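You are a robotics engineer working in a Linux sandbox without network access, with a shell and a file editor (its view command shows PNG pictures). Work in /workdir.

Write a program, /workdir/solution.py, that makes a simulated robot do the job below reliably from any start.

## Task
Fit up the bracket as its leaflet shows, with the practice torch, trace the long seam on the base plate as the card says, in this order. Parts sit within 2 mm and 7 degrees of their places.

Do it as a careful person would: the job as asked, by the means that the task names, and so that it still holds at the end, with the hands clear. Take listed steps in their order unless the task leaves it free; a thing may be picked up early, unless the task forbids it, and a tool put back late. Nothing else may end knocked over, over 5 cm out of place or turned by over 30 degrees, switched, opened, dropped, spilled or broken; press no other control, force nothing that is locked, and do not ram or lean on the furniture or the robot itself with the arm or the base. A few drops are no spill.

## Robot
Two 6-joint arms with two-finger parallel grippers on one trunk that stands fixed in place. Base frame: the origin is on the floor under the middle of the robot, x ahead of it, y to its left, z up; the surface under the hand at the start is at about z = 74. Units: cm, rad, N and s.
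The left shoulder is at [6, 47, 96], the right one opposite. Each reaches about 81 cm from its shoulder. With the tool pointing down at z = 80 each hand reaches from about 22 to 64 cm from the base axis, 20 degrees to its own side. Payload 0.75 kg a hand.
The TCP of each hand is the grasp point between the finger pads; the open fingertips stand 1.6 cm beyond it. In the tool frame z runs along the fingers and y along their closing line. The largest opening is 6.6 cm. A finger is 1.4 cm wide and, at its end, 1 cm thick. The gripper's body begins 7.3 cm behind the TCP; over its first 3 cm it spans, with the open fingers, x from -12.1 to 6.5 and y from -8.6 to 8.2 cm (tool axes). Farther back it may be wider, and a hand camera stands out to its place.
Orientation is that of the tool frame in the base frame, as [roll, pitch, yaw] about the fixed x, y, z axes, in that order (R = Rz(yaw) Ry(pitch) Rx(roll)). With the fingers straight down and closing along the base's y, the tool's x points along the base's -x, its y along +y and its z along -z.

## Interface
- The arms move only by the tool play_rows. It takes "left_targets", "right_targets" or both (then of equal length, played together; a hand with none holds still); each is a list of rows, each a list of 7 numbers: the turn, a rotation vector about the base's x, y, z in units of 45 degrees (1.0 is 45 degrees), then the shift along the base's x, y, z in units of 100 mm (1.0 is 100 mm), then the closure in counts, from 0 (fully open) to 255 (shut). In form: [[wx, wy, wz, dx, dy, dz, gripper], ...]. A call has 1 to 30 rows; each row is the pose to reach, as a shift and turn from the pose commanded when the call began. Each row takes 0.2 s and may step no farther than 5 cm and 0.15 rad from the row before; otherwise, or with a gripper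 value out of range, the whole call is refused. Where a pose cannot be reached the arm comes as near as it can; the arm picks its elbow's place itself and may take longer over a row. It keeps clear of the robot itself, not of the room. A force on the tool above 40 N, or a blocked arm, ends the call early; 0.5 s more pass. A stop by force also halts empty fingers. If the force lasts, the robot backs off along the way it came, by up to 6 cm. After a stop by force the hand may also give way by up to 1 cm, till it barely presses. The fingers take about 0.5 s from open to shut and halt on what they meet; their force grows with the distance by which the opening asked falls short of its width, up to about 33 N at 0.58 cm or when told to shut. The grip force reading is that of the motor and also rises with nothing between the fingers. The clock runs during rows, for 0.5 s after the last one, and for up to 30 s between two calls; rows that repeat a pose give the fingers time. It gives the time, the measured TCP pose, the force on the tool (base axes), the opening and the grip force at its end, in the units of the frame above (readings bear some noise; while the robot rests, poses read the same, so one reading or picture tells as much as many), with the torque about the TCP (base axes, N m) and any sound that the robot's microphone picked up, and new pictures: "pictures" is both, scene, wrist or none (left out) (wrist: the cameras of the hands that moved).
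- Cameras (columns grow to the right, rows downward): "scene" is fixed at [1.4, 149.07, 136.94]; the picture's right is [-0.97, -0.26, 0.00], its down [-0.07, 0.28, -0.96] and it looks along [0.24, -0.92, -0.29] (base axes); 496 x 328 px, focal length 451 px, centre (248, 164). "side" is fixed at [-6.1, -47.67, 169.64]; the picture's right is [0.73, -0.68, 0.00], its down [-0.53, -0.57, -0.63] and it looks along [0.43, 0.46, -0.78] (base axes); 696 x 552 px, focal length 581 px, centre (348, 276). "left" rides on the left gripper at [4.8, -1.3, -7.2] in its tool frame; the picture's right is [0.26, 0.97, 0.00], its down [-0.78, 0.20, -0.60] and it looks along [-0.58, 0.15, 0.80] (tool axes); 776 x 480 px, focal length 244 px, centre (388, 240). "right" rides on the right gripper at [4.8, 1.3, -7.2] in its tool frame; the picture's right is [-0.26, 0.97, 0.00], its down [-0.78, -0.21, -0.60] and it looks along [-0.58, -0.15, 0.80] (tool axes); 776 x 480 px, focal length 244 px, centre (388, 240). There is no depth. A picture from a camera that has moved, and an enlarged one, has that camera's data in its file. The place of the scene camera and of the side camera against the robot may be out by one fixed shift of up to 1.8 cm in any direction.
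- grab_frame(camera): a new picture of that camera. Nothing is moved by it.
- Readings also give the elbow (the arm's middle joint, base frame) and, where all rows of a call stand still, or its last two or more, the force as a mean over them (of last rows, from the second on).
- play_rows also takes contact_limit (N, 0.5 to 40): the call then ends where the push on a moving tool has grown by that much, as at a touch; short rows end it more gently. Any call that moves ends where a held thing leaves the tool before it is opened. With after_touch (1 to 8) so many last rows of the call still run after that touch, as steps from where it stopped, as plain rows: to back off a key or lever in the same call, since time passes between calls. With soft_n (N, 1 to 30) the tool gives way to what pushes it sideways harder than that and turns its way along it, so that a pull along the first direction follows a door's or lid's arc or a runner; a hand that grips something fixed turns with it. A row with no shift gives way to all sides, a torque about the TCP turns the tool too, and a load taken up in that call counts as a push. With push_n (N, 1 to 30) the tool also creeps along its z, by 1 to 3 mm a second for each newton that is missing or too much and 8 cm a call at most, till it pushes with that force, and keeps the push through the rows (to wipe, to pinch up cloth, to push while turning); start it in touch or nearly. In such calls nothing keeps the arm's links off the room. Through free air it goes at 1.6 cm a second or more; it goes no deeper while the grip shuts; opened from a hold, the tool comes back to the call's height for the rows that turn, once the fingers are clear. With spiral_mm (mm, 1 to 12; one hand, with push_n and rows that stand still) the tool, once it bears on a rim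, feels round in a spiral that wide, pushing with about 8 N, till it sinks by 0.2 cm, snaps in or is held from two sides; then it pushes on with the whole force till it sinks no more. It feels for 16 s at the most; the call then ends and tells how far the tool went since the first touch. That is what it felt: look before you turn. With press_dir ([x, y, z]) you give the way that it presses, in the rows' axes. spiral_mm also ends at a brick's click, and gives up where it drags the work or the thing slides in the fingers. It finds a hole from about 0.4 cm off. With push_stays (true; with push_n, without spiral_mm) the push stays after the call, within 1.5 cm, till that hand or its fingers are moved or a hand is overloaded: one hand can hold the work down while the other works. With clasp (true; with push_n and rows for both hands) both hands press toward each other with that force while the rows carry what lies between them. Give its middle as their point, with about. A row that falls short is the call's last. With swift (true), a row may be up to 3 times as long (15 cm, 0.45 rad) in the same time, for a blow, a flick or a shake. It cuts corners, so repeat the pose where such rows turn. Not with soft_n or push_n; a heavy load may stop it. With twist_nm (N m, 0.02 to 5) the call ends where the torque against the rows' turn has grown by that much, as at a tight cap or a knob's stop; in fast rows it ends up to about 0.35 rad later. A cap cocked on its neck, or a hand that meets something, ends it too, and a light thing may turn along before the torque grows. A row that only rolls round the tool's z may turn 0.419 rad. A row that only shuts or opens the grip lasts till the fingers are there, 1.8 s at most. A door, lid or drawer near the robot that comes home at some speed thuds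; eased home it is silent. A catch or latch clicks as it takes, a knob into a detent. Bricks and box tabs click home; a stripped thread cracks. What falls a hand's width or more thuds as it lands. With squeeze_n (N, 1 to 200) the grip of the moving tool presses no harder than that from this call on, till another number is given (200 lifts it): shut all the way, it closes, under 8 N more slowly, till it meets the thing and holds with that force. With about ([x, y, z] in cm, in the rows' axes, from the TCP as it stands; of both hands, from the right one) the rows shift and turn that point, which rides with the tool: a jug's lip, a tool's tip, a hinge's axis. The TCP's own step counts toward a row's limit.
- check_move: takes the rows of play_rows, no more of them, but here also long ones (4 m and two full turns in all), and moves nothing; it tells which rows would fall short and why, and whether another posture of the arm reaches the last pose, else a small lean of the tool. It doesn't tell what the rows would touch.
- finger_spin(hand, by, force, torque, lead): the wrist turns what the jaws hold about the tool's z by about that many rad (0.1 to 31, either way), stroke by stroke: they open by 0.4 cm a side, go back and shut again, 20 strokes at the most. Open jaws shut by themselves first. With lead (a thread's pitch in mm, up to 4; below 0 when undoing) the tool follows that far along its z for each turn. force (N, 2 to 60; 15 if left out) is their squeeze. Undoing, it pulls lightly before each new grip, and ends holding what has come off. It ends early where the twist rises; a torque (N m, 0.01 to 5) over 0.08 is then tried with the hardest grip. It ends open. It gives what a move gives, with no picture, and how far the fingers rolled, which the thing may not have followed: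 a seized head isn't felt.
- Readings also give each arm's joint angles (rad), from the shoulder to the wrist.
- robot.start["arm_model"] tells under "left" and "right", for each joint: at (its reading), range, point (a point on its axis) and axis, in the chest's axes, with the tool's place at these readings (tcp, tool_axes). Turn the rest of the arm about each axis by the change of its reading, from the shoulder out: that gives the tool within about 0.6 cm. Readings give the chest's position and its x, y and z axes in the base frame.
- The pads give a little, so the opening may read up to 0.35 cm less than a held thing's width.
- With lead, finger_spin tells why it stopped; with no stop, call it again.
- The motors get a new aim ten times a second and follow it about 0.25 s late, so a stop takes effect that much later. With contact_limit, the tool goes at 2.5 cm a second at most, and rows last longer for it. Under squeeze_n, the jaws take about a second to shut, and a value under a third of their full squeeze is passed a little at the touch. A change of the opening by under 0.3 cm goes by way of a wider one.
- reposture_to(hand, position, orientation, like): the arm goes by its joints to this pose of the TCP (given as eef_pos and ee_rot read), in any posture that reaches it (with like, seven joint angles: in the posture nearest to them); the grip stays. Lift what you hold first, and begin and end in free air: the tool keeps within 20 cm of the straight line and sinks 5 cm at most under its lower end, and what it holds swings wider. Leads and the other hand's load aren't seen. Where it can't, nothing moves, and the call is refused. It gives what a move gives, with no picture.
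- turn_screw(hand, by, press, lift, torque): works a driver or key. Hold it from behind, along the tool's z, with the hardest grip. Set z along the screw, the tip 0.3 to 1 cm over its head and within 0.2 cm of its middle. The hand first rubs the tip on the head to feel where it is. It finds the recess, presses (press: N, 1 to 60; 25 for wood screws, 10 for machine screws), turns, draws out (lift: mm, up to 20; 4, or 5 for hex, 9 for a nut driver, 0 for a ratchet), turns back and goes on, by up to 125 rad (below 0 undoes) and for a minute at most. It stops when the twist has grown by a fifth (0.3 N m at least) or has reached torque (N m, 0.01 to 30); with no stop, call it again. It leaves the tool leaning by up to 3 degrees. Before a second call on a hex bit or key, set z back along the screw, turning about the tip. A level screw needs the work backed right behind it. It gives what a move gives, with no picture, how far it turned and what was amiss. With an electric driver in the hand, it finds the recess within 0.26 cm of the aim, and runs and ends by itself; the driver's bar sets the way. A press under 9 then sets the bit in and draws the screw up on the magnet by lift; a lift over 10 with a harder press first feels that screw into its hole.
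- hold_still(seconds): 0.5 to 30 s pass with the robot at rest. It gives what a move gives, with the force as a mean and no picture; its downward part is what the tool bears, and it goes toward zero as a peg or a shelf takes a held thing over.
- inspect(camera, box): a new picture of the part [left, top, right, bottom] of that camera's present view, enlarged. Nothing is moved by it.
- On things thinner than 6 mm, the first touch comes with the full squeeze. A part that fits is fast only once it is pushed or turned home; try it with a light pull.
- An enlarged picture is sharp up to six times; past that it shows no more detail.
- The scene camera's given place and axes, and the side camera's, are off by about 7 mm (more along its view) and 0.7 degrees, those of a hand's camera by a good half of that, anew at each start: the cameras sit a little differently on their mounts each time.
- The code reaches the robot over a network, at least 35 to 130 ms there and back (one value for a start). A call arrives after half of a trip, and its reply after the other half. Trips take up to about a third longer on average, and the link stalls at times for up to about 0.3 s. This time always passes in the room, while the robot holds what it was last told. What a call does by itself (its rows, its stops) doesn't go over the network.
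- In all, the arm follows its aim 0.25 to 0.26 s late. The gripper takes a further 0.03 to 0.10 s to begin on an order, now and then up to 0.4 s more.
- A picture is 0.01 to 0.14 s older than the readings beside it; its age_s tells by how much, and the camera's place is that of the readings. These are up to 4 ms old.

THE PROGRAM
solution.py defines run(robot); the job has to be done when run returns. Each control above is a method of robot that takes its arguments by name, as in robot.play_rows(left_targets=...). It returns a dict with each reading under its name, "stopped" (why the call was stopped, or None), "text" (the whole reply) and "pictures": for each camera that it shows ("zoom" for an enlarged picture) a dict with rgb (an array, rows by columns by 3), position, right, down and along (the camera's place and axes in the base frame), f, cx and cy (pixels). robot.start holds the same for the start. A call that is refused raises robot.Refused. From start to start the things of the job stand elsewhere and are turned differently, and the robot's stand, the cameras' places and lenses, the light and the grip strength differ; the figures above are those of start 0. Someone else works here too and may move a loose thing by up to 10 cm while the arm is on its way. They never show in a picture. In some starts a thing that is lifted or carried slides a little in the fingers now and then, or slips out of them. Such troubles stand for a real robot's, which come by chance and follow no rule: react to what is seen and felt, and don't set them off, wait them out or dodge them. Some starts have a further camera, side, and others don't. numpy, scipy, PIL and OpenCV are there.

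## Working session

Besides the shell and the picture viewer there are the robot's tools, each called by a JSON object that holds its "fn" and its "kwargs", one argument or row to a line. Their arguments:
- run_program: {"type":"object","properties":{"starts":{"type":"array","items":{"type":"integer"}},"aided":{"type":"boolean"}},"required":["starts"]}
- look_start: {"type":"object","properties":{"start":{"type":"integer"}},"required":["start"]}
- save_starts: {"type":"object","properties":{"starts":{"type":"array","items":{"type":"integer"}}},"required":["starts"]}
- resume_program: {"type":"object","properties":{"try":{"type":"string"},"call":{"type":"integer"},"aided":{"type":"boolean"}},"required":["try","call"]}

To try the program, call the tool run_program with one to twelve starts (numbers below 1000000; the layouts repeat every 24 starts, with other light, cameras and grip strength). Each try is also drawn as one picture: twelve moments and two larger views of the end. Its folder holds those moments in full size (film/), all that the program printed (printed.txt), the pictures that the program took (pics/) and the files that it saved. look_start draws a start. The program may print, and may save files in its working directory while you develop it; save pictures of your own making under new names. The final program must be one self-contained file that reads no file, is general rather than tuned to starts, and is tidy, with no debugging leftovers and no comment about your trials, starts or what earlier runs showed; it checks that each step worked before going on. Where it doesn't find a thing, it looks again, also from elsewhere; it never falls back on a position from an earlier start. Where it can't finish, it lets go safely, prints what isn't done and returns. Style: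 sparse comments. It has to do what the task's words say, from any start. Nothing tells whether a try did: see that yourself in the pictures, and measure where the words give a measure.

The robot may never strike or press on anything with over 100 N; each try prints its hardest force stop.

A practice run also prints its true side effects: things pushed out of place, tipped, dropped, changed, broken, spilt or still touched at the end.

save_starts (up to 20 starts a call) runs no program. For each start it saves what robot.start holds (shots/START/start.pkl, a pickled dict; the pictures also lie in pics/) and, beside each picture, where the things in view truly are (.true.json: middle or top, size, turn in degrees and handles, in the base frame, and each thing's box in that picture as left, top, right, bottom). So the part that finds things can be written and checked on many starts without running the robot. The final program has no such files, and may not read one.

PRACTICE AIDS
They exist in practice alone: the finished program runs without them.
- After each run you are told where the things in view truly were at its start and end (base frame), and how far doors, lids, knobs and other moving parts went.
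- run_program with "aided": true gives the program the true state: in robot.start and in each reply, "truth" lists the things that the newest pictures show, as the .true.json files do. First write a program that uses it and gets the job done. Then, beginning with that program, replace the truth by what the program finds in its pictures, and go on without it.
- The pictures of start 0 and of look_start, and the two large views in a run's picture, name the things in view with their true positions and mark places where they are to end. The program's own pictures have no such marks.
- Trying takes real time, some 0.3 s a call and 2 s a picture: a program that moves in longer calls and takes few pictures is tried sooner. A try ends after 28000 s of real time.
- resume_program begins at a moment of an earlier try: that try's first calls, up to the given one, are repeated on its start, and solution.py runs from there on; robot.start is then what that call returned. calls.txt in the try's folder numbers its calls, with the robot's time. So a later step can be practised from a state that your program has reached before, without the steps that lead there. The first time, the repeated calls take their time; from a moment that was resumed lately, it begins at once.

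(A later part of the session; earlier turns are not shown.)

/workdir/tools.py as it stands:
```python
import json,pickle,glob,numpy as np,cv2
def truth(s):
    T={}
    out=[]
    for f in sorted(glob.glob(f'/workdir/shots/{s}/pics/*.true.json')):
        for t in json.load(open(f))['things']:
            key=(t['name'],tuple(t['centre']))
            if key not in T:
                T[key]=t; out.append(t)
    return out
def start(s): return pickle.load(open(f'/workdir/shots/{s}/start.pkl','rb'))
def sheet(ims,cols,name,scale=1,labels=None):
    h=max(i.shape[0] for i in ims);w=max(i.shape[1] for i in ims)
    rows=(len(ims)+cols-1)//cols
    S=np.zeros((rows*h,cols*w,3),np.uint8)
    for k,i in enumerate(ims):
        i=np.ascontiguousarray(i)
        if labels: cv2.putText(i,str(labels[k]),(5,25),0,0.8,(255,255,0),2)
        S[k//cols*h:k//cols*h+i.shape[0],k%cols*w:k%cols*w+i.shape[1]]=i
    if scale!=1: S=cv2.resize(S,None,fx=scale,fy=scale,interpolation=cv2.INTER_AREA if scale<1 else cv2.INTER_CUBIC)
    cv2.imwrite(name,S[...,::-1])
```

```bash
cd /workdir && cat tr.sh tq.sh why.py ov.py sm.py; bash tr.sh 033_start97 20 110 | cut -c1-230
```

```text
#!/bin/bash
# tr.sh RUN lo hi [width]
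python3 - "$@" <<'P'
import sys,re
run,lo,hi=sys.argv[1],int(sys.argv[2]),int(sys.argv[3]);w=int(sys.argv[4]) if len(sys.argv)>4 else 190
for l in open(f'/workdir/runs/{run}/trace.txt'):
    m=re.match(r'\[(\d+)\]',l)
    if m and lo<=int(m[1])<=hi: print(l.rstrip()[:w])
P
#!/bin/bash
# tq.sh RUN lo hi KEEP : trace with only the named things in 'see' lines
python3 - "$@" <<'P'
import sys,re
run,lo,hi,keep=sys.argv[1],int(sys.argv[2]),int(sys.argv[3]),sys.argv[4].split(',')
out=[]
for l in open(f'/workdir/runs/{run}/trace.txt'):
    m=re.match(r'\[(\d+)\] (\w+)',l)
    if m and lo<=int(m[1])<=hi:
        l=re.sub(r'np.float64\((\d\.\d\d?)\d*\)',r'\1',l.rstrip())
        if m[2]=='see':
            f=[f'{a}:{b}' for a,b in re.findall(r'([a-z]+(?: \d)?):([\d./]+)',l) if a in keep]
            if not f: continue
            l=' '.join(l.split()[:4]+f)
        if m[2] in ('settle',) : continue
        out.append(re.sub(r'\s+',' ',l)[:150])
print('\n'.join(out))
P
import sys
from dv import *
def why(r,n,h,T=None):
    g=grasps_of(kind_of(n));T=r.where(n) if T is None else T;tools=T@g.pose
    a=r.arms[h];q=joints_for(h,tools);q2=joints_for(h,backed(tools));ok=(leeway(q)>0.04)&(leeway(q2)>0.04)&(apply(tools,PALM[h].corners[:16])[...,2].min(1)>TABLE+.5)
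    print(n,h,'grasps',len(ok),'reach',ok.sum());rows=[]
    for j in np.flatnonzero(ok):
        pts=apply(tools[j],hand_skin(h,g.opening[j]));d={m:distances(pts,[(shape_of(m),r.where(m))],3,0).min() for m in r.things if m!=n};d['table']=pts[:,2].min()-TABLE;d['stand']=distances(pts,[(STAND,np.eye(4))],3,0).min()
        m=min(d,key=d.get);rows.append((round(float(d[m]),2),m,g.width[j],round(g.cost[j],1),tools[j][:3,2]))
    for x in sorted(rows,key=lambda x:-x[0])[:4]: print('  ',x)
def load(run,c):
    r=restore(run+'$',c)
    for h in HANDS:
        if len(r.belief.values[h+' errors'])!=ERROR_SPREADS.size: r.belief.values[h+' errors']=np.zeros(ERROR_SPREADS.size)
    return r
if __name__=='__main__':
    r=load(sys.argv[1],int(sys.argv[2]))
    for h in HANDS: why(r,sys.argv[3],h)
import sys,glob
from tools import *
d=glob.glob(f'/workdir/runs/{sys.argv[1]}*')[0];lo,hi=int(sys.argv[2]),int(sys.argv[3])
fs=[f for f in sorted(glob.glob(d+'/o*.jpg')) if lo<=int(f.split('/')[-1][1:5])<=hi and (len(sys.argv)<6 or sys.argv[5] in f)]
ims=[cv2.imread(f)[...,::-1] for f in fs][:20]
cols=min(len(ims),2 if len(ims)<=4 else 3 if len(ims)<=9 else 4)
sheet(ims,cols,'/tmp/a.png',float(sys.argv[4]) if len(sys.argv)>4 else min(1,1800/776/cols));print(len(fs))
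import sys,glob,re
for d in sorted(glob.glob(f'/workdir/runs/{sys.argv[1]}*')):
    out=[];last=None
    for l in open(d+'/trace.txt'):
        m=re.match(r'\[(\d+)\] (STEP|DROP|shoved|TROUBLE|missing|cpu|SOUND|STOP|misses|bead|hunted|hunt|plan|Traceback)(.*)',l)
        if re.match(r'\w*(Error|Refused)',l): out.append(l.strip()[:120])
        if not m: continue
        c,k,t=m.groups();t=t.strip()
        if k=='missing': t='' if t=='[] []' else 'miss'+re.sub(r"['\[\] ]",'',t)
        elif k=='STEP': t=f'|{c} {t}'
        elif k=='SOUND': t=t[7:]
        elif k=='plan': w=t.replace('pin ','pin').split();t=w[2]+w[3][0].upper() if w[2] in('pass','lay') else ''
        elif k=='TROUBLE': t=f'!{c} '+t[:75]
        elif k in ("STOP","DROP","shoved"): t=k
        elif k=='hunt': t='hunt:'+t.split()[0] if t.split()[0] in ('left','right') and 'None' not in t else ''
        elif k=='hunted': t='' if t.endswith('None') else 'slid'
        elif k=='misses': t='tip'+max(re.findall(r'[\d.]+',t),key=float)
        elif k=='bead': t='bead'+'/'.join(x[:4] for x in t.split())
        else: t=k+t
        if t and t!=last: out.append(t);last=t
    s=' '.join(out);print(d.split('_')[-1],s if len(s)<520 else s[:450]+' ... '+s[-60:])
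[20] see left x3.1 leaflet:0.91/0.68
[20] see right x3.2 leaflet:0.87/0.49
[20] trial leaflet [84.78 -3.   74.01] [ 0. -0.  1.] [0.91 0.87] True
[20] search board [([52.0, 5.0], 0.65), ([42.0, 5.0], 0.37), ([52.0, 3.0], 0.31), ([55.0, 10.0], 0.25), ([50.0, 10.0], 0.25)]
[22] see left x2.7 board:0.92/0.25
[22] see right x3.0 board:0.70/0.15
[22] trial board [51.63  5.15 73.98] [-0. -0.  1.] [0.92 0.7 ] True
[22] search rest [([42.0, -48.0], 0.22), ([39.0, -48.0], 0.17), ([21.0, -2.0], 0.16), ([41.0, 26.0], 0.16), ([39.0, -37.0], 0.15)]
[24] see left x6.0
[24] see right x3.5 rest:0.64/0.15
[24] trial rest [ 42.36 -48.36  74.  ] [ 0. -0.  1.] [0.64] True
[26] see left x5.9
[26] see right x3.2 rest:0.39/0.00
[26] trial rest [ 38.65 -48.08  74.  ] [-0. -0.  1.] [0.39] True
[28] see left x3.0 base:0.94/0.13
[28] see right x3.3 base:0.91/0.02
[28] trial base [42.17  4.58 76.59] [-0.01 -0.    1.  ] [0.94 0.91] True
[28] see left x3.0 base:0.73/0.12
[28] see right x3.3 base:0.71/0.03
[28] trial base [42.16  4.57 76.59] [0.01 0.   1.  ] [0.73 0.71] True
[28] see left x3.0 base:0.77/0.12
[28] see right x3.3 base:0.75/0.03
[28] trial base [42.17  4.58 76.59] [-0.01  0.   -1.  ] [0.77 0.75] True
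[28] see left x3.0 base:0.81/0.13
[28] see right x3.3 base:0.78/0.03
[28] trial base [42.17  4.57 76.59] [ 0.01 -0.   -1.  ] [0.81 0.78] True
[30] hunt web ['web'] [0.97 0.83] [ 0. -0.  1.]
[30] trial web [63.65  6.08 75.02] [-0.  0.  1.] [0.97 0.83] False
[32] hunt end ['end'] [0.89 0.81] [ 0. -0.  1.]
[32] trial end [53.9   2.22 75.  ] [0. 0. 1.] [0.89 0.81] True
[32] hunt end ['end'] [0.47 0.47] [0. 0. 1.]
[32] hunt end ['end'] None [0. 0. 1.] (1.7s)
[32] trial end [53.81  2.15 75.17] [ 0. -0.  1.] [0.47 0.47] False
[34] hunt gusset ['gusset'] [0.83 0.73] [-0. -0.  1.]
[34] trial gusset [52.96  8.59 75.11] [ 0. -0.  1.] [0.83 0.73] False
[34] hunt gusset ['gusset'] [0.67 0.75] [-0.04  0.01  1.  ]
[34] trial gusset [52.97  8.58 75.14] [0.01 0.04 1.  ] [0.75 0.67] False
[34] search torch [([39.0, -32.0], 0.44), ([39.0, -32.0], 0.39), ([37.0, -31.0], 0.34), ([40.0, -31.0], 0.19), ([39.0, -31.0], 0.18)]
[36] fine [0.43 0.41 0.4  0.4  0.37 0.37]
[36] see left x4.5 torch:0.77/0.22
[36] see right x3.3 torch:0.74/0.20
[36] trial torch [ 39.24 -31.6   75.15] [-1.   -0.   -0.02] [0.77 0.74] True
[36] see left x4.5 torch:0.78/0.42
[36] see right x3.3 torch:0.73/0.21
[36] trial torch [ 39.27 -31.61  75.15] [-1.    0.   -0.01] [0.78 0.73] True
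[36] see left x4.5 torch:0.62/0.76
[36] see right x3.3 torch:0.75/0.14
[36] trial torch [ 39.07 -31.49  75.38] [-1.   -0.02 -0.02] [0.75 0.62] True
[36] see left x4.5 torch:0.67/1.00
[36] see right x3.3 torch:0.38/0.00
[36] trial torch [ 40.06 -32.22  76.2 ] [-0.96 -0.13 -0.23] [0.67 0.38] True
[36] search pin 0 [([47.0, -12.0], 0.59), ([46.0, -12.0], 0.52), ([44.0, -36.0], 0.43), ([45.0, -37.0], 0.43), ([44.0, -36.0], 0.42)]
[38] fine [0.72 0.59 0.47 0.44 0.42 0.42]
[38] see left x6.0 pin 0:0.95/0.38
[38] see right x6.0 pin 0:0.79/0.32
[38] trial pin 0 [ 46.94 -12.13  75.8 ] [-0.03  0.03  1.  ] [0.95 0.79] True
[38] see left x6.0 pin 0:0.64/0.46
[38] see right x6.0 pin 0:0.61/0.38
[38] trial pin 0 [ 46.88 -12.01  78.05] [ 0.    0.03 -1.  ] [0.64 0.61] False
[38] search pin 1 [([44.0, -36.0], 0.42), ([43.0, -36.0], 0.42), ([43.0, -36.0], 0.42), ([45.0, -37.0], 0.42), ([43.0, -35.0], 0.41)]
[40] fine [0.44 0.43 0.42 0.42 0.41 0.39]
[40] see left x6.0
[40] see right x6.0 pin 1:0.85/0.22
[40] trial pin 1 [ 43.67 -35.69  75.85] [0.02 0.05 1.  ] [0.85] True
[40] see left x6.0
[40] see right x6.0 pin 1:0.83/0.50
[40] trial pin 1 [ 43.47 -35.57  76.21] [ 0.02 -0.07  1.  ] [0.83] True
[40] see left x6.0
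[40] see right x6.0 pin 1:0.62/0.23
[40] trial pin 1 [ 43.82 -35.75  75.55] [-0.83  0.5  -0.26] [0.62] True
[40] see left x6.0
[40] see right x6.0 pin 1:0.60/0.28
[40] trial pin 1 [ 44.28 -36.04  74.77] [-0.97 -0.02 -0.23] [0.6] False
[40] missing ['rest', 'pin 1'] []
[42] watch left dist 32
[43] watch right dist 22
[45] see left x1.0 jig:0.86/0.43 card:0.90/0.61
[45] see right x1.0 jig:0.77/0.49 card:0.77/0.53 leaflet:0.90/0.98 board:0.84/0.80
[45] search rest [([42.0, -48.0], 0.48), ([43.0, -49.0], 0.25), ([53.0, -48.0], 0.19), ([45.0, -48.0], 0.18), ([32.0, -47.0], 0.17)]
[47] see left x3.9 rest:0.77/0.57
[47] see right x1.3 rest:0.82/0.44
[47] trial rest [ 42.09 -48.28  74.  ] [-0.  0.  1.] [0.82 0.77] True
[47] search pin 1 [([44.0, -36.0], 0.66), ([44.0, -35.0], 0.44), ([44.0, -36.0], 0.35), ([29.0, -64.0], 0.34), ([29.0, -65.0], 0.33)]
[49] fine [0.62 0.5  0.49 0.38 0.37 0.35]
[49] see left x5.1 pin 1:0.94/0.15
[49] see right x3.5 pin 1:0.82/0.18
[49] trial pin 1 [ 43.6  -35.68  75.9 ] [-0.    0.03  1.  ] [0.94 0.82] True
[49] see left x5.1 pin 1:0.63/0.11
[49] see right x3.5 pin 1:0.48/0.00
[49] trial pin 1 [ 43.58 -35.91  78.23] [-0.03  0.03 -1.  ] [0.63 0.48] False
[49] missing [] []
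[49] STEP base
[49] plan base 8.2 pick left w5.8 c3.4 z[ 0.87  0.   -0.5 ] p[-4.07  0.    0.62] (2.6s)
[50] grip left 6.6 -> 6.58 F[ 1.3 -2.1 -0.2]
[52] travel left [41.89 11.77 79.36] tilt 60 q[-0.47  0.7   1.91 -1.73  0.86  2.48]
[53] see left x1.0 jig:0.84/0.70 card:0.82/0.94 board:0.88/0.39 base:0.91/0.37 end:0.67/0.45 gusset:0.83/0.39 torch:0.51/0.75 pin 0:0.81/0.56 rest:0.71/0.93
[54] slide left miss [-0.04 -0.03 -0.24] F[-1.3  0.8 -0.2]
[55] see left x1.0 jig:0.85/0.02 card:0.84/0.03 board:0.93/0.02 base:0.92/0.03 end:0.65/0.03 gusset:0.84/0.03 torch:0.48/0.02 pin 0:0.76/0.02 rest:0.74/0.03
[55] settle left left 0.097
[56] slide left miss [-0.07 -0.01 -0.08] F[ 0.7 -0.2 -0.7]
[56] settle left left 0.090
[57] grip left 0.0 -> 5.8 F[-0.3  0.7  0.8]
[58] slide left miss [ 0.13 -0.12  0.46] F[-1.2  0.4 -5.3]
[59] see left x1.0 card:0.11/0.24 board:0.99/0.09 base:0.62/0.00 end:0.93/0.11 gusset:0.80/0.09 web:0.99/0.20
[59] plan base 4.7 pass right w5.8 c1.0 z[-0.71  0.   -0.71] p[0.42 0.   0.42] (1.9s)
[60] travel left [39.29 -3.57 92.39] tilt 74 q[-0.79  0.58  1.71 -2.01  0.74  2.53]
[61] grip right 6.6 -> 6.61 F[-0.4 -0.4 -0.8]
[63] travel right [ 38.56 -10.04  96.72] tilt 33 q[0.71 0.2  1.74 0.49 0.76 1.92]
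[65] see left x1.0 jig:0.20/0.00 card:0.02/0.00 leaflet:0.11/0.00 base:0.16/0.00 torch:0.07/0.00 rest:0.02/0.00 pin 1:0.11/0.00
[65] hunt left ['jig'] None [ 0.1  -0.96 -0.27]
[65] hunt left ['leaflet'] None [ 0.1  -0.96 -0.27]
[65] see right x1.0 jig:0.83/0.37 card:0.97/0.27 leaflet:0.96/0.27 board:0.83/0.45 base:0.23/0.46 web:0.87/0.38 end:0.88/0.45 gusset:0.82/0.44 torch:0.78/0.45 rest:0.84/0.39 pin 1:0.85/0.40
[65] hunt base ['base'] None [-0.87  0.   -0.5 ] (13.5s)
[65] hunted base {'left': np.float64(0.15550168906335063), 'right': np.float64(0.2310274255094351)} None
[65] TROUBLE Lost('base')
[66] slide left miss [ 0.05 -0.12  0.66] F[ 2.4 -0.2 -6.1]
[67] slide right miss [ 0.09 -0.07 -0.12] F[0.8 0.3 0.8]
[69] travel right [ 34.22 -40.25 110.5 ] tilt 20 q[ 0.25 -0.45  1.9   0.    1.35  0.  ]
[71] travel left [ 23.65   8.88 114.79] tilt 25 q[-1.28  0.01  1.34  0.31  1.49 -0.56]
[72] travel right [ 24.46 -18.62 113.81] tilt 21 q[ 1.16 -0.2   1.57 -0.26  1.56  0.65]
[74] see left x1.0 card:0.04/0.00 leaflet:0.13/0.00 board:0.07/0.00
[74] see right x1.0 jig:0.73/0.28 card:0.90/0.30 leaflet:0.87/0.37 board:0.75/0.32 rest:0.59/0.26
[75] see right x2.9 jig:0.79/0.09 card:0.95/0.08 board:0.67/0.09 torch:0.79/0.20 pin 0:0.83/0.25 rest:0.66/0.13 pin 1:0.72/0.21
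[76] see right x2.9 jig:0.72/0.10 leaflet:0.95/0.14 board:0.69/0.12 web:0.85/0.27 end:0.83/0.15 torch:0.86/0.05 pin 0:0.83/0.09
[77] see right x3.4 jig:0.88/0.01 torch:0.83/0.02 rest:0.58/0.02 pin 1:0.73/0.04
[78] see right x6.0 board:0.79/0.04 web:0.80/0.05 end:0.84/0.04
[78] missing [] ['gusset']
[79] travel left [ 27.28  25.22 111.17] tilt 22 q[-0.98 -0.37  1.82  0.29  1.42 -0.62]
[80] travel right [ 30.62  -3.74 111.36] tilt 25 q[ 1.13  0.25  1.12 -0.19  1.41  0.28]
[82] see left x1.0 leaflet:0.03/0.08 board:0.39/0.06 rest:0.70/0.11
[82] see right x1.0 jig:0.79/0.19 card:0.89/0.25 leaflet:0.90/0.20 board:0.85/0.11
[84] see left x6.0 board:0.04/0.00
[84] hunt left ['board'] None [ 0.38 -0.06 -0.92]
[84] see right x6.0 board:0.85/0.07 web:0.97/0.07 end:0.90/0.07 gusset:0.83/0.12
[84] hunt gusset ['gusset'] [0.   0.84] [ 0. -0.  1.]
[84] missing [] []
[84] STEP base
[84] plan base 4.6 pass right w5.8 c1.0 z[-0.71  0.   -0.71] p[0.42 0.   0.42] (1.5s)
[85] travel right [ 34.02 -40.23 110.28] tilt 20 q[ 0.25 -0.45  1.9   0.    1.35  0.  ]
[87] travel left [38.93 -3.57 92.95] tilt 75 q[-0.79  0.58  1.71 -2.01  0.74  2.53]
[88] grip right 6.6 -> 6.61 F[ 0.2 -1.1  0.5]
[90] travel right [38.23 -9.89 97.3 ] tilt 32 q[0.73 0.19 1.71 0.44 0.79 1.98]
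[92] see left x1.0 jig:0.21/0.00 card:0.03/0.00 leaflet:0.04/0.00 base:0.06/0.00 torch:0.03/0.00 rest:0.02/0.00 pin 1:0.17/0.00
[92] hunt left ['jig'] None [ 0.1  -0.96 -0.26]
[92] hunt left ['leaflet'] None [ 0.1  -0.96 -0.26]
[92] see right x1.0 jig:0.82/0.09 card:0.99/0.08 leaflet:0.96/0.10 board:0.86/0.10 base:0.23/0.09 web:0.92/0.09 end:0.89/0.10 gusset:0.81/0.09 torch:0.75/0.02 rest:0.79/0.09 pin 1:0.98/0.08
[92] hunt base ['base'] None [-0.87  0.   -0.5 ] (13.9s)
[92] hunted base {'left': np.float64(0.05512325021165991), 'right': np.float64(0.23106666110750917)} None
[92] TROUBLE Lost('base')
[94] travel right [ 34.11 -40.36 110.48] tilt 20 q[ 0.25 -0.45  1.9   0.    1.35  0.  ]
[97] SOUND heard: thud, thud
[97] STOP stopped in row 1 (left hand): the held thing left the tool; the commanded pose is now the measured one
[97] TROUBLE Lost('base')
[98] grip left 6.6 -> 6.59 F[-1.8  0.1  1.1]
[100] travel left [ 23.62   8.92 114.58] tilt 24 q[-1.28  0.01  1.33  0.31  1.49 -0.56]
[101] travel right [ 24.36 -18.37 113.62] tilt 21 q[ 1.16 -0.19  1.56 -0.26  1.56  0.65]
[103] see left x1.0 jig:0.79/0.25 card:0.83/0.35 leaflet:0.92/0.30 board:0.89/0.22
[103] see right x1.0 jig:0.74/0.16 card:0.91/0.15 leaflet:0.87/0.18 board:0.76/0.19 rest:0.60/0.15
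[105] see left x4.0 jig:0.81/0.03 card:0.97/0.05 board:0.91/0.05 torch:0.80/0.07 pin 0:0.85/0.17 rest:0.67/0.06
[105] see right x2.9 jig:0.80/0.07 card:0.94/0.10 board:0.76/0.03 torch:0.77/0.15 pin 0:0.84/0.16 rest:0.64/0.13 pin 1:0.78/0.11
[107] see left x5.9 torch:0.62/0.03 rest:0.80/0.01
[107] see right x3.4 jig:0.87/0.00 torch:0.85/0.01 rest:0.58/0.01 pin 1:0.76/0.02
[109] see left x3.0 jig:0.79/0.01 card:0.88/0.01 leaflet:0.90/0.00 board:0.88/0.02 web:0.96/0.07 end:0.90/0.05 torch:0.86/0.02 pin 0:0.96/0.02
[109] see right x3.1 jig:0.71/0.07 card:0.99/0.07 leaflet:0.86/0.11 board:0.64/0.09 web:0.86/0.14 end:0.82/0.07
```

```bash
cd /workdir && python3 ov.py 033_start97 55 66; cat src/h_eyes.py src/g_rig.py
```

```text
4


# ---------------------------------------------------------------- looking

class Eyes(Rig):
    def __init__(self, robot):
        super().__init__(robot)
        pictures = robot.start['pictures']
        self.lenses = {camera: Picture(camera, pictures[camera]) for camera in HANDS + ('side', 'scene') if camera in pictures}
        for camera, lens in self.lenses.items():
            if camera in HANDS:
                self.belief.put(camera + ' camera', camera, inv(self.arms[camera].pose) @ lens.given, 0.005, 0.35)
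            else:
                self.belief.put(camera + ' camera', None, lens.given, 0.009, 0.9)

    def box_round(self, camera, point, span, eye=None):
        """The part of a camera's view that shows about that many cm round a point, or None."""
        lens = self.lenses[camera]
        local = apply(inv(self.where(camera + ' camera') if eye is None else eye), point)
        if not lens.shows(local, 8):
            return None
        half = lens.size / 2 * np.clip(span * lens.f / local[2] / lens.size[1], 1 / 6, 1)
        middle = np.clip(lens.pixels(local), half, lens.size - half)
        return [int(v) for v in np.r_[middle - half, middle + half]]

    def picture(self, camera, box=None):
        if box is None or box[2] - box[0] > 0.9 * self.lenses[camera].size[0]:
            return Picture(camera, self.robot.grab_frame(camera=camera)['pictures'][camera])
        return Picture(camera, self.robot.inspect(camera=camera, box=box)['pictures']['zoom'])

    def screens(self, camera, step=None):
        """All that may hide something from a camera: name, and shape, pose and margin."""
        def seen(name):
            return self.belief.relative(name, camera + ' camera', step)[0]
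        found = [(name, (shape_of(name), seen(name), -0.015)) for name in self.things]
        for hand, arm in self.arms.items():
            margin = 0.12 if hand == camera else 0.25
            found += [(f'{hand} finger {k}', (FINGERS[k][1], seen(f'{hand} finger {k}'), margin)) for k in (-1, 1)]
            if hand != camera:
                found += [(hand, (PALM[hand], seen(hand), 0.2))]
                found += [(hand, (LIMB, seen(None) @ T, 0)) for T in limbs(hand, arm.q)]
        return found

    def observe(self, picture, names, least=0.5):
        """Fit the named things to a picture, leaving out those that it does not bear out. Gives their shares."""
        shapes = {name: FINGERS[int(name.split()[-1])][0] if 'finger' in name else shape_of(name) for name in names}
        found = {}
        while shapes:
            shares, update = fit(self.belief, picture, shapes, lambda step: self.screens(picture.camera, step), self.rng)
            found.update({name: share for name, (share, _) in shares.items()})
            if not shares:
                break
            worst = min(shares, key=shares.get)
            if found[worst] >= least:
                self.belief.accept(*update)
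                break
            del shapes[worst]
        return found

    def hunt(self, frame, starts, pictures, names, bar, enough=0.8):
        """Fit the pictures from each of these starts for a frame. Keeps and gives the best fit, if it passes the bar."""
        before = self.belief.saved()
        best = bar, None, before
        for start in starts:
            self.belief.local[frame] = start
            found = [self.observe(picture, names).get(names[0], 0) for picture in pictures]
            if sum(found) > best[0]:
                best = sum(found), found, self.belief.saved()
            self.belief.restore(before)
            if best[0] > enough * len(pictures):
                break
        self.belief.restore(best[2])
        return best[1]

    def close_ups(self, cameras, points, border):
        span = np.ptp(points, axis=0).max() + 2 * border
        boxes = {camera: self.box_round(camera, points.mean(0), span) for camera in cameras if camera in self.lenses}
        return [self.picture(camera, box) for camera, box in boxes.items() if box]

    def take_in(self, picture):
        """Fit all that is known to a picture. Where a hand's camera has lost its bearings, hunt for them."""
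        hand, found = picture.camera, self.observe(picture, self.things)
        outside = {name: share for name, share in found.items() if self.belief.parent[name] != hand and kind_of(name) != 'pin'}
        if hand in HANDS and max(outside.values(), default=1) < 0.55:
            span = self.belief.span[hand]
            twists = self.rng.multivariate_normal(np.zeros(6), 2 * self.belief.P[span, span], 8, check_valid='ignore')
            for name in sorted(outside, key=outside.get)[:-3:-1]:
                if self.hunt(hand, self.where(hand) @ nudge(twists), [picture], [name], 0.7):
                    return self.observe(picture, self.things)
        return found

    def look(self, camera):
        return self.take_in(self.picture(camera))

    def calibrate(self, hand):
        """Find how the hand's camera sits, by the fingers' edges."""
        for picture in [self.picture(hand)] + self.close_ups([hand], apply(self.where(hand), [-EZ]), 3):
            self.observe(picture, [f'{hand} finger {k}' for k in (-1, 1)])


# ---------------------------------------------------------------- moving the arms

class Arm:
    """One arm's readings, and the lead that its commands need over its sticking joints."""

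    def __init__(self, hand, reply):
        self.hand, self.closure, self.bias, self.sure = hand, 0, np.zeros(6), False
        self.read(reply)
        self.aim = self.q

    def read(self, reply):
        self.pose = pose(reply[self.hand + '_eef_pos'], Rotation.from_euler('xyz', reply[self.hand + '_ee_rot']).as_matrix())
        self.q, self.angles = joints_for(self.hand, self.pose), reply[self.hand + '_joint angles']
        if np.isnan(self.q).any():
            self.q = np.delete(self.angles, 2) * ([-1, 1, 1, -1, 1, -1] if self.hand == 'left' else 1)
        self.width = reply[self.hand + '_width']
        self.force = np.array(reply[self.hand + '_contact_force'])

    def aims_for(self, path, rest, weight):
        """Joint commands, a row each, for a path. At rest they lie amid the friction, where the joints do not creep."""
        path = np.vstack([[self.q] * 3, path] + [path[-1]] * 3 * rest)
        recent = (path[3:] - path[:-3]) / 3 + path[3:] - path[2:-1]
        aims = [self.aim]
        for aim in path[3:] + joint_lag(self.hand, path[3:], np.tanh(recent / 0.0005), weight) + self.bias:
            shift, turn = gap(*tool_at(self.hand, [aim, aims[-1]]))
            aims.extend(np.linspace(aims[-1], aim, int(max(shift / 4.5, turn / 0.12)) + 2)[1:])
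        return np.array(aims[1:])

    def stopped_on(self, aims, why):
        """Work out where a stop left the command."""
        if "row's line" in why:
            row = int(why.split(' row ')[1].split()[0])
            self.aim = np.vstack([self.aim, aims])[row - 1:row + 1].mean(0)
        else:
            self.aim, self.sure = self.q, False


class Rig:
    def __init__(self, robot):
        self.robot, self.belief, self.rng = robot, Belief(), np.random.default_rng(0)
        self.arms = {hand: Arm(hand, robot.start) for hand in HANDS}
        self.things, self.last_seen, self.hints, self.heard = [], {}, {}, []
        self.where = self.belief.where
        for hand, arm in self.arms.items():
            self.belief.unknowns(hand + ' errors', ERROR_SPREADS.size)
            self.belief.put(hand, None, arm.pose, *WOBBLE)
            self.belief.rewrite(hand, self.error_map(hand, 1, tool_error(hand, arm.q, np.eye(ERROR_SPREADS.size)).T))
            for q in USUAL_POSTURES * ([-1, 1, 1, -1, 1, -1] if hand == 'left' else 1):
                self.belief.measure(self.error_map(hand, 0, tool_error(hand, q, np.eye(ERROR_SPREADS.size)).T)[3:], np.zeros(3), 0.8)
        self.take_readings(robot.start)

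    def error_map(self, hand, keep, F):
        J = np.zeros((6, len(self.belief.P)))
        J[:, self.belief.span[hand]], J[:, self.belief.span[hand + ' errors']] = keep * np.eye(6), F
        return J

    def take_readings(self, reply):
        self.heard += [line for line in reply['text'].splitlines() if line.startswith('heard')]
        for hand, arm in self.arms.items():
            before, wobble = arm.q, self.wobble(hand)
            arm.read(reply)
            keep = self.likeness(before, arm.q) if (before != arm.q).any() else np.ones(6)
            F, F_before = (tool_error(hand, q, np.eye(ERROR_SPREADS.size)).T for q in (arm.q, before))
            self.belief.fix(hand, None, arm.pose @ nudge(F @ self.belief.values[hand + ' errors'] + keep * wobble))
            self.belief.rewrite(hand, self.error_map(hand, keep, F - keep[:, None] * F_before))
            self.belief.loosen(hand, *np.sqrt(1 - keep[2:4] ** 2) * WOBBLE)
            for k in (-1, 1):
                self.belief.fix(f'{hand} finger {k}', hand, pose(EY * k * arm.width / 2))

    @staticmethod
    def likeness(a, b):
        return np.exp(-norm(a - b, axis=-1)[..., None] / 0.8) * np.repeat([0.88, 0.99], 3)

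    def wobble(self, hand):
        """What is known of the tool's error here, beyond what its parameters tell."""
        arm = self.arms[hand]
        return twist_of(inv(arm.pose) @ self.where(hand)) - tool_error(hand, arm.q, self.belief.values[hand + ' errors'])

    def error_at(self, hand, q):
        wobble = self.likeness(q, self.arms[hand].q) * self.wobble(hand)
        return nudge(tool_error(hand, q, self.belief.values[hand + ' errors']) + wobble)

    def true_pose(self, hand, q):
        return tool_at(hand, q) @ self.error_at(hand, q)

    def joints(self, hand, T, rounds=2):
        """The readings at which the tool truly is at these poses."""
        shape, T = T.shape[:-2], T.reshape(-1, 4, 4)
        q = joints_for(hand, T @ inv(self.error_at(hand, self.arms[hand].q)))
        for _ in range(rounds):
            ok = leeway(q) > -0.3
            q[ok] = joints_for(hand, T[ok] @ inv(self.error_at(hand, q[ok])))
        return q.reshape(shape + (6,))

    def held(self, hand):
        return next((name for name in self.things if self.belief.parent[name] == hand), None)

    def forget(self, name):
        """Count a thing as missing, and note where it was last."""
        self.things.remove(name)
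        self.last_seen[name] = self.hints[name] = apply(self.where(name), shape_of(name).corners.mean(0)) * [1, 1, 0] + (TABLE + 2) * EZ
        for thing in [name] + [child for child in self.things if self.belief.parent[child] == name]:
            self.belief.attach(thing, None)

    def lose(self, name):
        self.forget(name)
        raise Lost(name)

    def check_hold(self, hand, why=''):
        name = self.held(hand)
        if name and (self.arms[hand].width < 0.12 or 'left the tool' in why):
            self.lose(name)

    def weight(self, hand):
        return WEIGHT[kind_of(self.held(hand))] if self.held(hand) else 0

    def inland(self, points):
        """How far points (..., N, 3) stay inside the free part of the bench, which lies round the jig."""
        places = points[..., :2] - self.where('jig')[:2, 3]
        return np.minimum(places - BENCH[0], BENCH[1] - places).min((-1, -2))

    def scenery(self, skip=()):
        return [(STAND, np.eye(4))] + [(shape_of(name), self.where(name)) for name in self.things
                                      if name not in skip and self.belief.parent[name] not in HANDS]

    def arm_bulk(self, hand, skip=(), q=None):
        arm, load = self.arms[hand], self.held(hand)
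        T, q = (self.where(hand), arm.q) if q is None else (self.true_pose(hand, q), q)
        bulk = hand_bulk(hand, T, arm.width) + [(LIMB, part) for part in limbs(hand, q)]
        return bulk + ([(shape_of(load), T @ self.where(load, hand))] if load and load not in skip else [])

    def obstacles(self, hand, skip=()):
        return self.scenery(skip) + self.arm_bulk(other(hand), skip)

    def skin(self, hand):
        load, skin = self.held(hand), hand_skin(hand, self.arms[hand].width)
        return np.vstack([skin, apply(self.where(load, hand), SKINS[kind_of(load)])]) if load else skin

    def room(self, hand, q, skin, obstacles, most=2.5, floor=TABLE):
        """The least clearance of hand and forearm in each of the postures (N, 6)."""
        if len(q) > 400:
            return np.concatenate([self.room(hand, part, skin, obstacles, most, floor) for part in np.array_split(q, 2)])
        T, forearm = self.true_pose(hand, q), limbs(hand, q)[1]
        points = np.concatenate([apply(T, skin), apply(forearm, FOREARM_SKIN)], 1)
        own = apply(inv(forearm) @ T, skin[norm(skin[:, :2], axis=1) > 6])
        own = norm(own - np.clip(own[..., 2:], 0, 26) * EZ, axis=-1) - 3
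        doubt = np.r_[ramp(-skin[:, 2], 2, 8) * 0.4, np.zeros(len(FOREARM_SKIN))]
        return np.minimum((distances(points, obstacles, most + 0.4, floor) - doubt).min(1), own.min(1, initial=most) * 3)

    def play(self, hand, path, rest=True, push=0, learn=False, **options):
        """Follow joint readings, one a row, bearing down with the push (N). Gives the last reply."""
        arm = self.arms[hand]
        if not arm.sure:
            self.restate(hand)
        aims = arm.aims_for(path, rest, self.weight(hand) - push)
        for part in np.array_split(aims, len(aims) // 25 + 1):
            start, poses = tool_at(hand, arm.aim), tool_at(hand, part)
            rows = np.c_[rotvec(poses[:, :3, :3] @ start[:3, :3].T) / (np.pi / 4), (poses[:, :3, 3] - start[:3, 3]) / 10,
                         np.full(len(poses), arm.closure)]
            reply = self.robot.play_rows(**{hand + '_targets': rows.tolist()}, **options)
            self.take_readings(reply)
            if reply['stopped']:
                arm.stopped_on(part, reply['stopped'])
                self.check_hold(hand, reply['stopped'])
                return reply
            arm.aim = part[-1]
        if rest or learn:
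            arm.bias = np.clip(arm.bias + 0.4 * (path[-1] - arm.q), -0.012, 0.012)
        return reply

    def restate(self, hand):
        """Rows count from the commanded pose, which no reading gives: command it outright, where the robot lets it."""
        arm = self.arms[hand]
        aim = arm.q + joint_lag(hand, arm.q, 0, self.weight(hand))
        T = tool_at(hand, aim)
        try:
            self.take_readings(self.robot.reposture_to(
                hand=hand, position=T[:3, 3].tolist(), like=list(arm.angles),
                orientation=Rotation.from_matrix(T[:3, :3]).as_euler('xyz').tolist()))
        except self.robot.Refused:
            return
        arm.aim, arm.bias, arm.sure = aim, np.zeros(6), True

    def line(self, hand, start, goal, step=1.0):
        shift, turn = gap(start, goal)
        return self.joints(hand, between(start, goal, int(max(shift, turn * 25) / step) + 1))

    def slide(self, hand, goal, step=1.0, **options):
        """Move the tool in a straight line."""
        path = self.line(hand, self.where(hand), goal, step)
        if leeway(path).min() < -0.1:
            raise Trouble(f'the {hand} hand cannot reach there')
        return self.play(hand, sparing(hand, self.arms[hand].q, path, self.weight(hand)), **options)

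    def settle(self, hand, goal, point=(0, 0, 0), tolerance=0.05, upright=0.4, tries=6):
        """Creep till that point of the tool is where the goal puts it, its height counting by `upright`."""
        arm, point, weights = self.arms[hand], np.asarray(point, float), np.array([2, 2, 2, 1, 1, upright])
        for attempt in range(tries + 1):
            T = self.where(hand)
            miss = np.r_[rotvec(goal[:3, :3] @ T[:3, :3].T), apply(goal, point) - apply(T, point)]
            if attempt == tries or (norm((miss * weights)[3:]) < tolerance and norm(miss[:3]) < 0.015 + tolerance / 20):
                return norm((miss * weights)[3:])
            J = jacobian(hand, arm.q, point)
            for used in ([3, 4, 5], [0, 3, 4, 5], [0, 2, 3, 4, 5], range(6)):
                step = np.zeros(6)
                step[used] = np.linalg.lstsq(J[:, used] * weights[:, None], miss * weights, rcond=1e-3)[0]
                left = (miss - J @ step) * weights
                if norm(left[3:]) < 0.6 * tolerance and norm(left[:3]) < 0.02:
                    break
            path = np.linspace(arm.q, arm.q + step, int(norm(miss[3:]) / 0.6 + norm(miss[:3]) / 0.04) + 2)[1:]
            self.play(hand, sparing(hand, arm.q, path, self.weight(hand)))

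    def grip(self, hand, opening, **options):
        """Open or shut the fingers, a little at a time."""
        arm = self.arms[hand]
        start = min(arm.width + 0.4 * (opening > arm.width), MOST_OPEN)
        widths = np.linspace(start, min(opening, MOST_OPEN), int(abs(opening - start) / 0.8) + 3)[1:]
        rows = [[0, 0, 0, 0, 0, 0, round(255 * (1 - width / MOST_OPEN))] for width in np.r_[widths, widths[-1]]]
        arm.closure = rows[-1][-1]
        reply = self.robot.play_rows(**{hand + '_targets': rows}, **options)
        self.take_readings(reply)
        return self.arms[hand].width

    def steps(self, hand, a, b):
        shift, turn = gap(*tool_at(hand, [a, b]))
        return np.linspace(a, b, int(max(shift / 2.2, turn / 0.085, abs(a - b).max() / 0.085)) + 2)[1:]

    def route(self, hand, goal, berth=3.0):
        """A path of joint readings that keeps clear of everything, slows near things and keeps a load over the bench, or None."""
        start, skin, obstacles = self.arms[hand].q, self.skin(hand), self.obstacles(hand)
        ends = self.true_pose(hand, np.array([start, goal]))
        end_room = self.room(hand, np.array([start, goal]), skin, obstacles, berth)

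        def clear(path):
            tools = self.true_pose(hand, path)[:, None, :3, 3]
            need = np.minimum(berth, (end_room - 0.25 + 0.08 * berth * norm(tools - ends[:, :3, 3], axis=-1)).min(1))
            over_bench = not self.held(hand) or self.inland(tools) > min(self.inland(ends[:, :3, 3]) - 1.5, 10) - 5 * (3 - berth)
            return (self.room(hand, path, skin, obstacles, berth) >= need - 1e-3) & over_bench

        ups = [shifted(T, way * d) for T in ends for way in (EZ, -T[:3, 2], unit(SHOULDER[hand] + 25 * EZ - T[:3, 3]))
               for d in (4, 9, 16)]
        blends = start + (goal - start) * self.rng.uniform(0, 1, (90, 6))
        blends += self.rng.normal(size=blends.shape) * [0.3, 0.3, 0.3, 0.3, 0.3, 0.3] - [0, 0.2, 0, 0, 0, 0]
        if shoulder_load(hand, start, self.weight(hand)) > MOST_LIFT:
            folds = self.rng.uniform([-0.1, 0, -0.8, -0.8, -0.4, -0.3], [0.1, 0, 0.1, 0.8, 1.8, 0.3], (150, 6))
            folds = start + folds * self.rng.uniform(0.1, 1, (150, 1)) ** 0.5
            blends = np.vstack([blends, folds, folds[:40] - [0, 0.3, -0.2, 0, 0, 0]])
        nodes = np.vstack([self.joints(hand, np.array(ups)), blends])
        nodes = nodes[leeway(nodes) > 0]
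        nodes = np.vstack([start, goal, nodes[clear(nodes)]])
        lengths = norm((nodes[:, None] - nodes) * [2.5, 2.5, 2, 1, 1, 0.5], axis=-1) + 0.15
        loads = [shoulder_load(hand, nodes[:, None] * (1 - s) + nodes * s, self.weight(hand)) for s in (0, 0.5, 1)]
        lengths += 12 * (np.max(loads, 0) - MOST_LIFT).clip(0) * ramp(nodes[:, None, 1] - nodes[:, 1], 0, 0.03)
        checked = set()
        for _ in range(400):
            before = dijkstra(lengths.T, indices=1, return_predecessors=True)[1]
            if before[0] < 0:
                break
            order = [0]
            while order[-1] != 1:
                order.append(before[order[-1]])
            for a, b in zip(order, order[1:]):
                if (a, b) not in checked and not clear(self.steps(hand, nodes[a], nodes[b])).all():
                    lengths[a, b] = lengths[b, a] = 0
                    break
                checked.add((a, b))
            else:
                path = np.vstack([start] + [self.steps(hand, nodes[a], nodes[b]) for a, b in zip(order, order[1:])])
                room = self.room(hand, path, skin, obstacles, 5)
                rows = np.r_[0, np.cumsum(5 / np.minimum(room[1:], room[:-1]).clip(1.5, 5))]
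                at = np.linspace(0, rows[-1], int(rows[-1]) + 2)[1:]
                return np.stack([np.interp(at, rows, angles) for angles in path.T], 1)
        return self.route(hand, goal, 1.4) if berth > 1.4 else None

    def travel(self, hand, goal):
        path = self.route(hand, goal)
        if path is None:
            raise Trouble(f'no free way for the {hand} arm')
        stopped = self.play(hand, path)['stopped']
        if stopped:
            raise Trouble(f'the {hand} arm was stopped: {stopped}')
```

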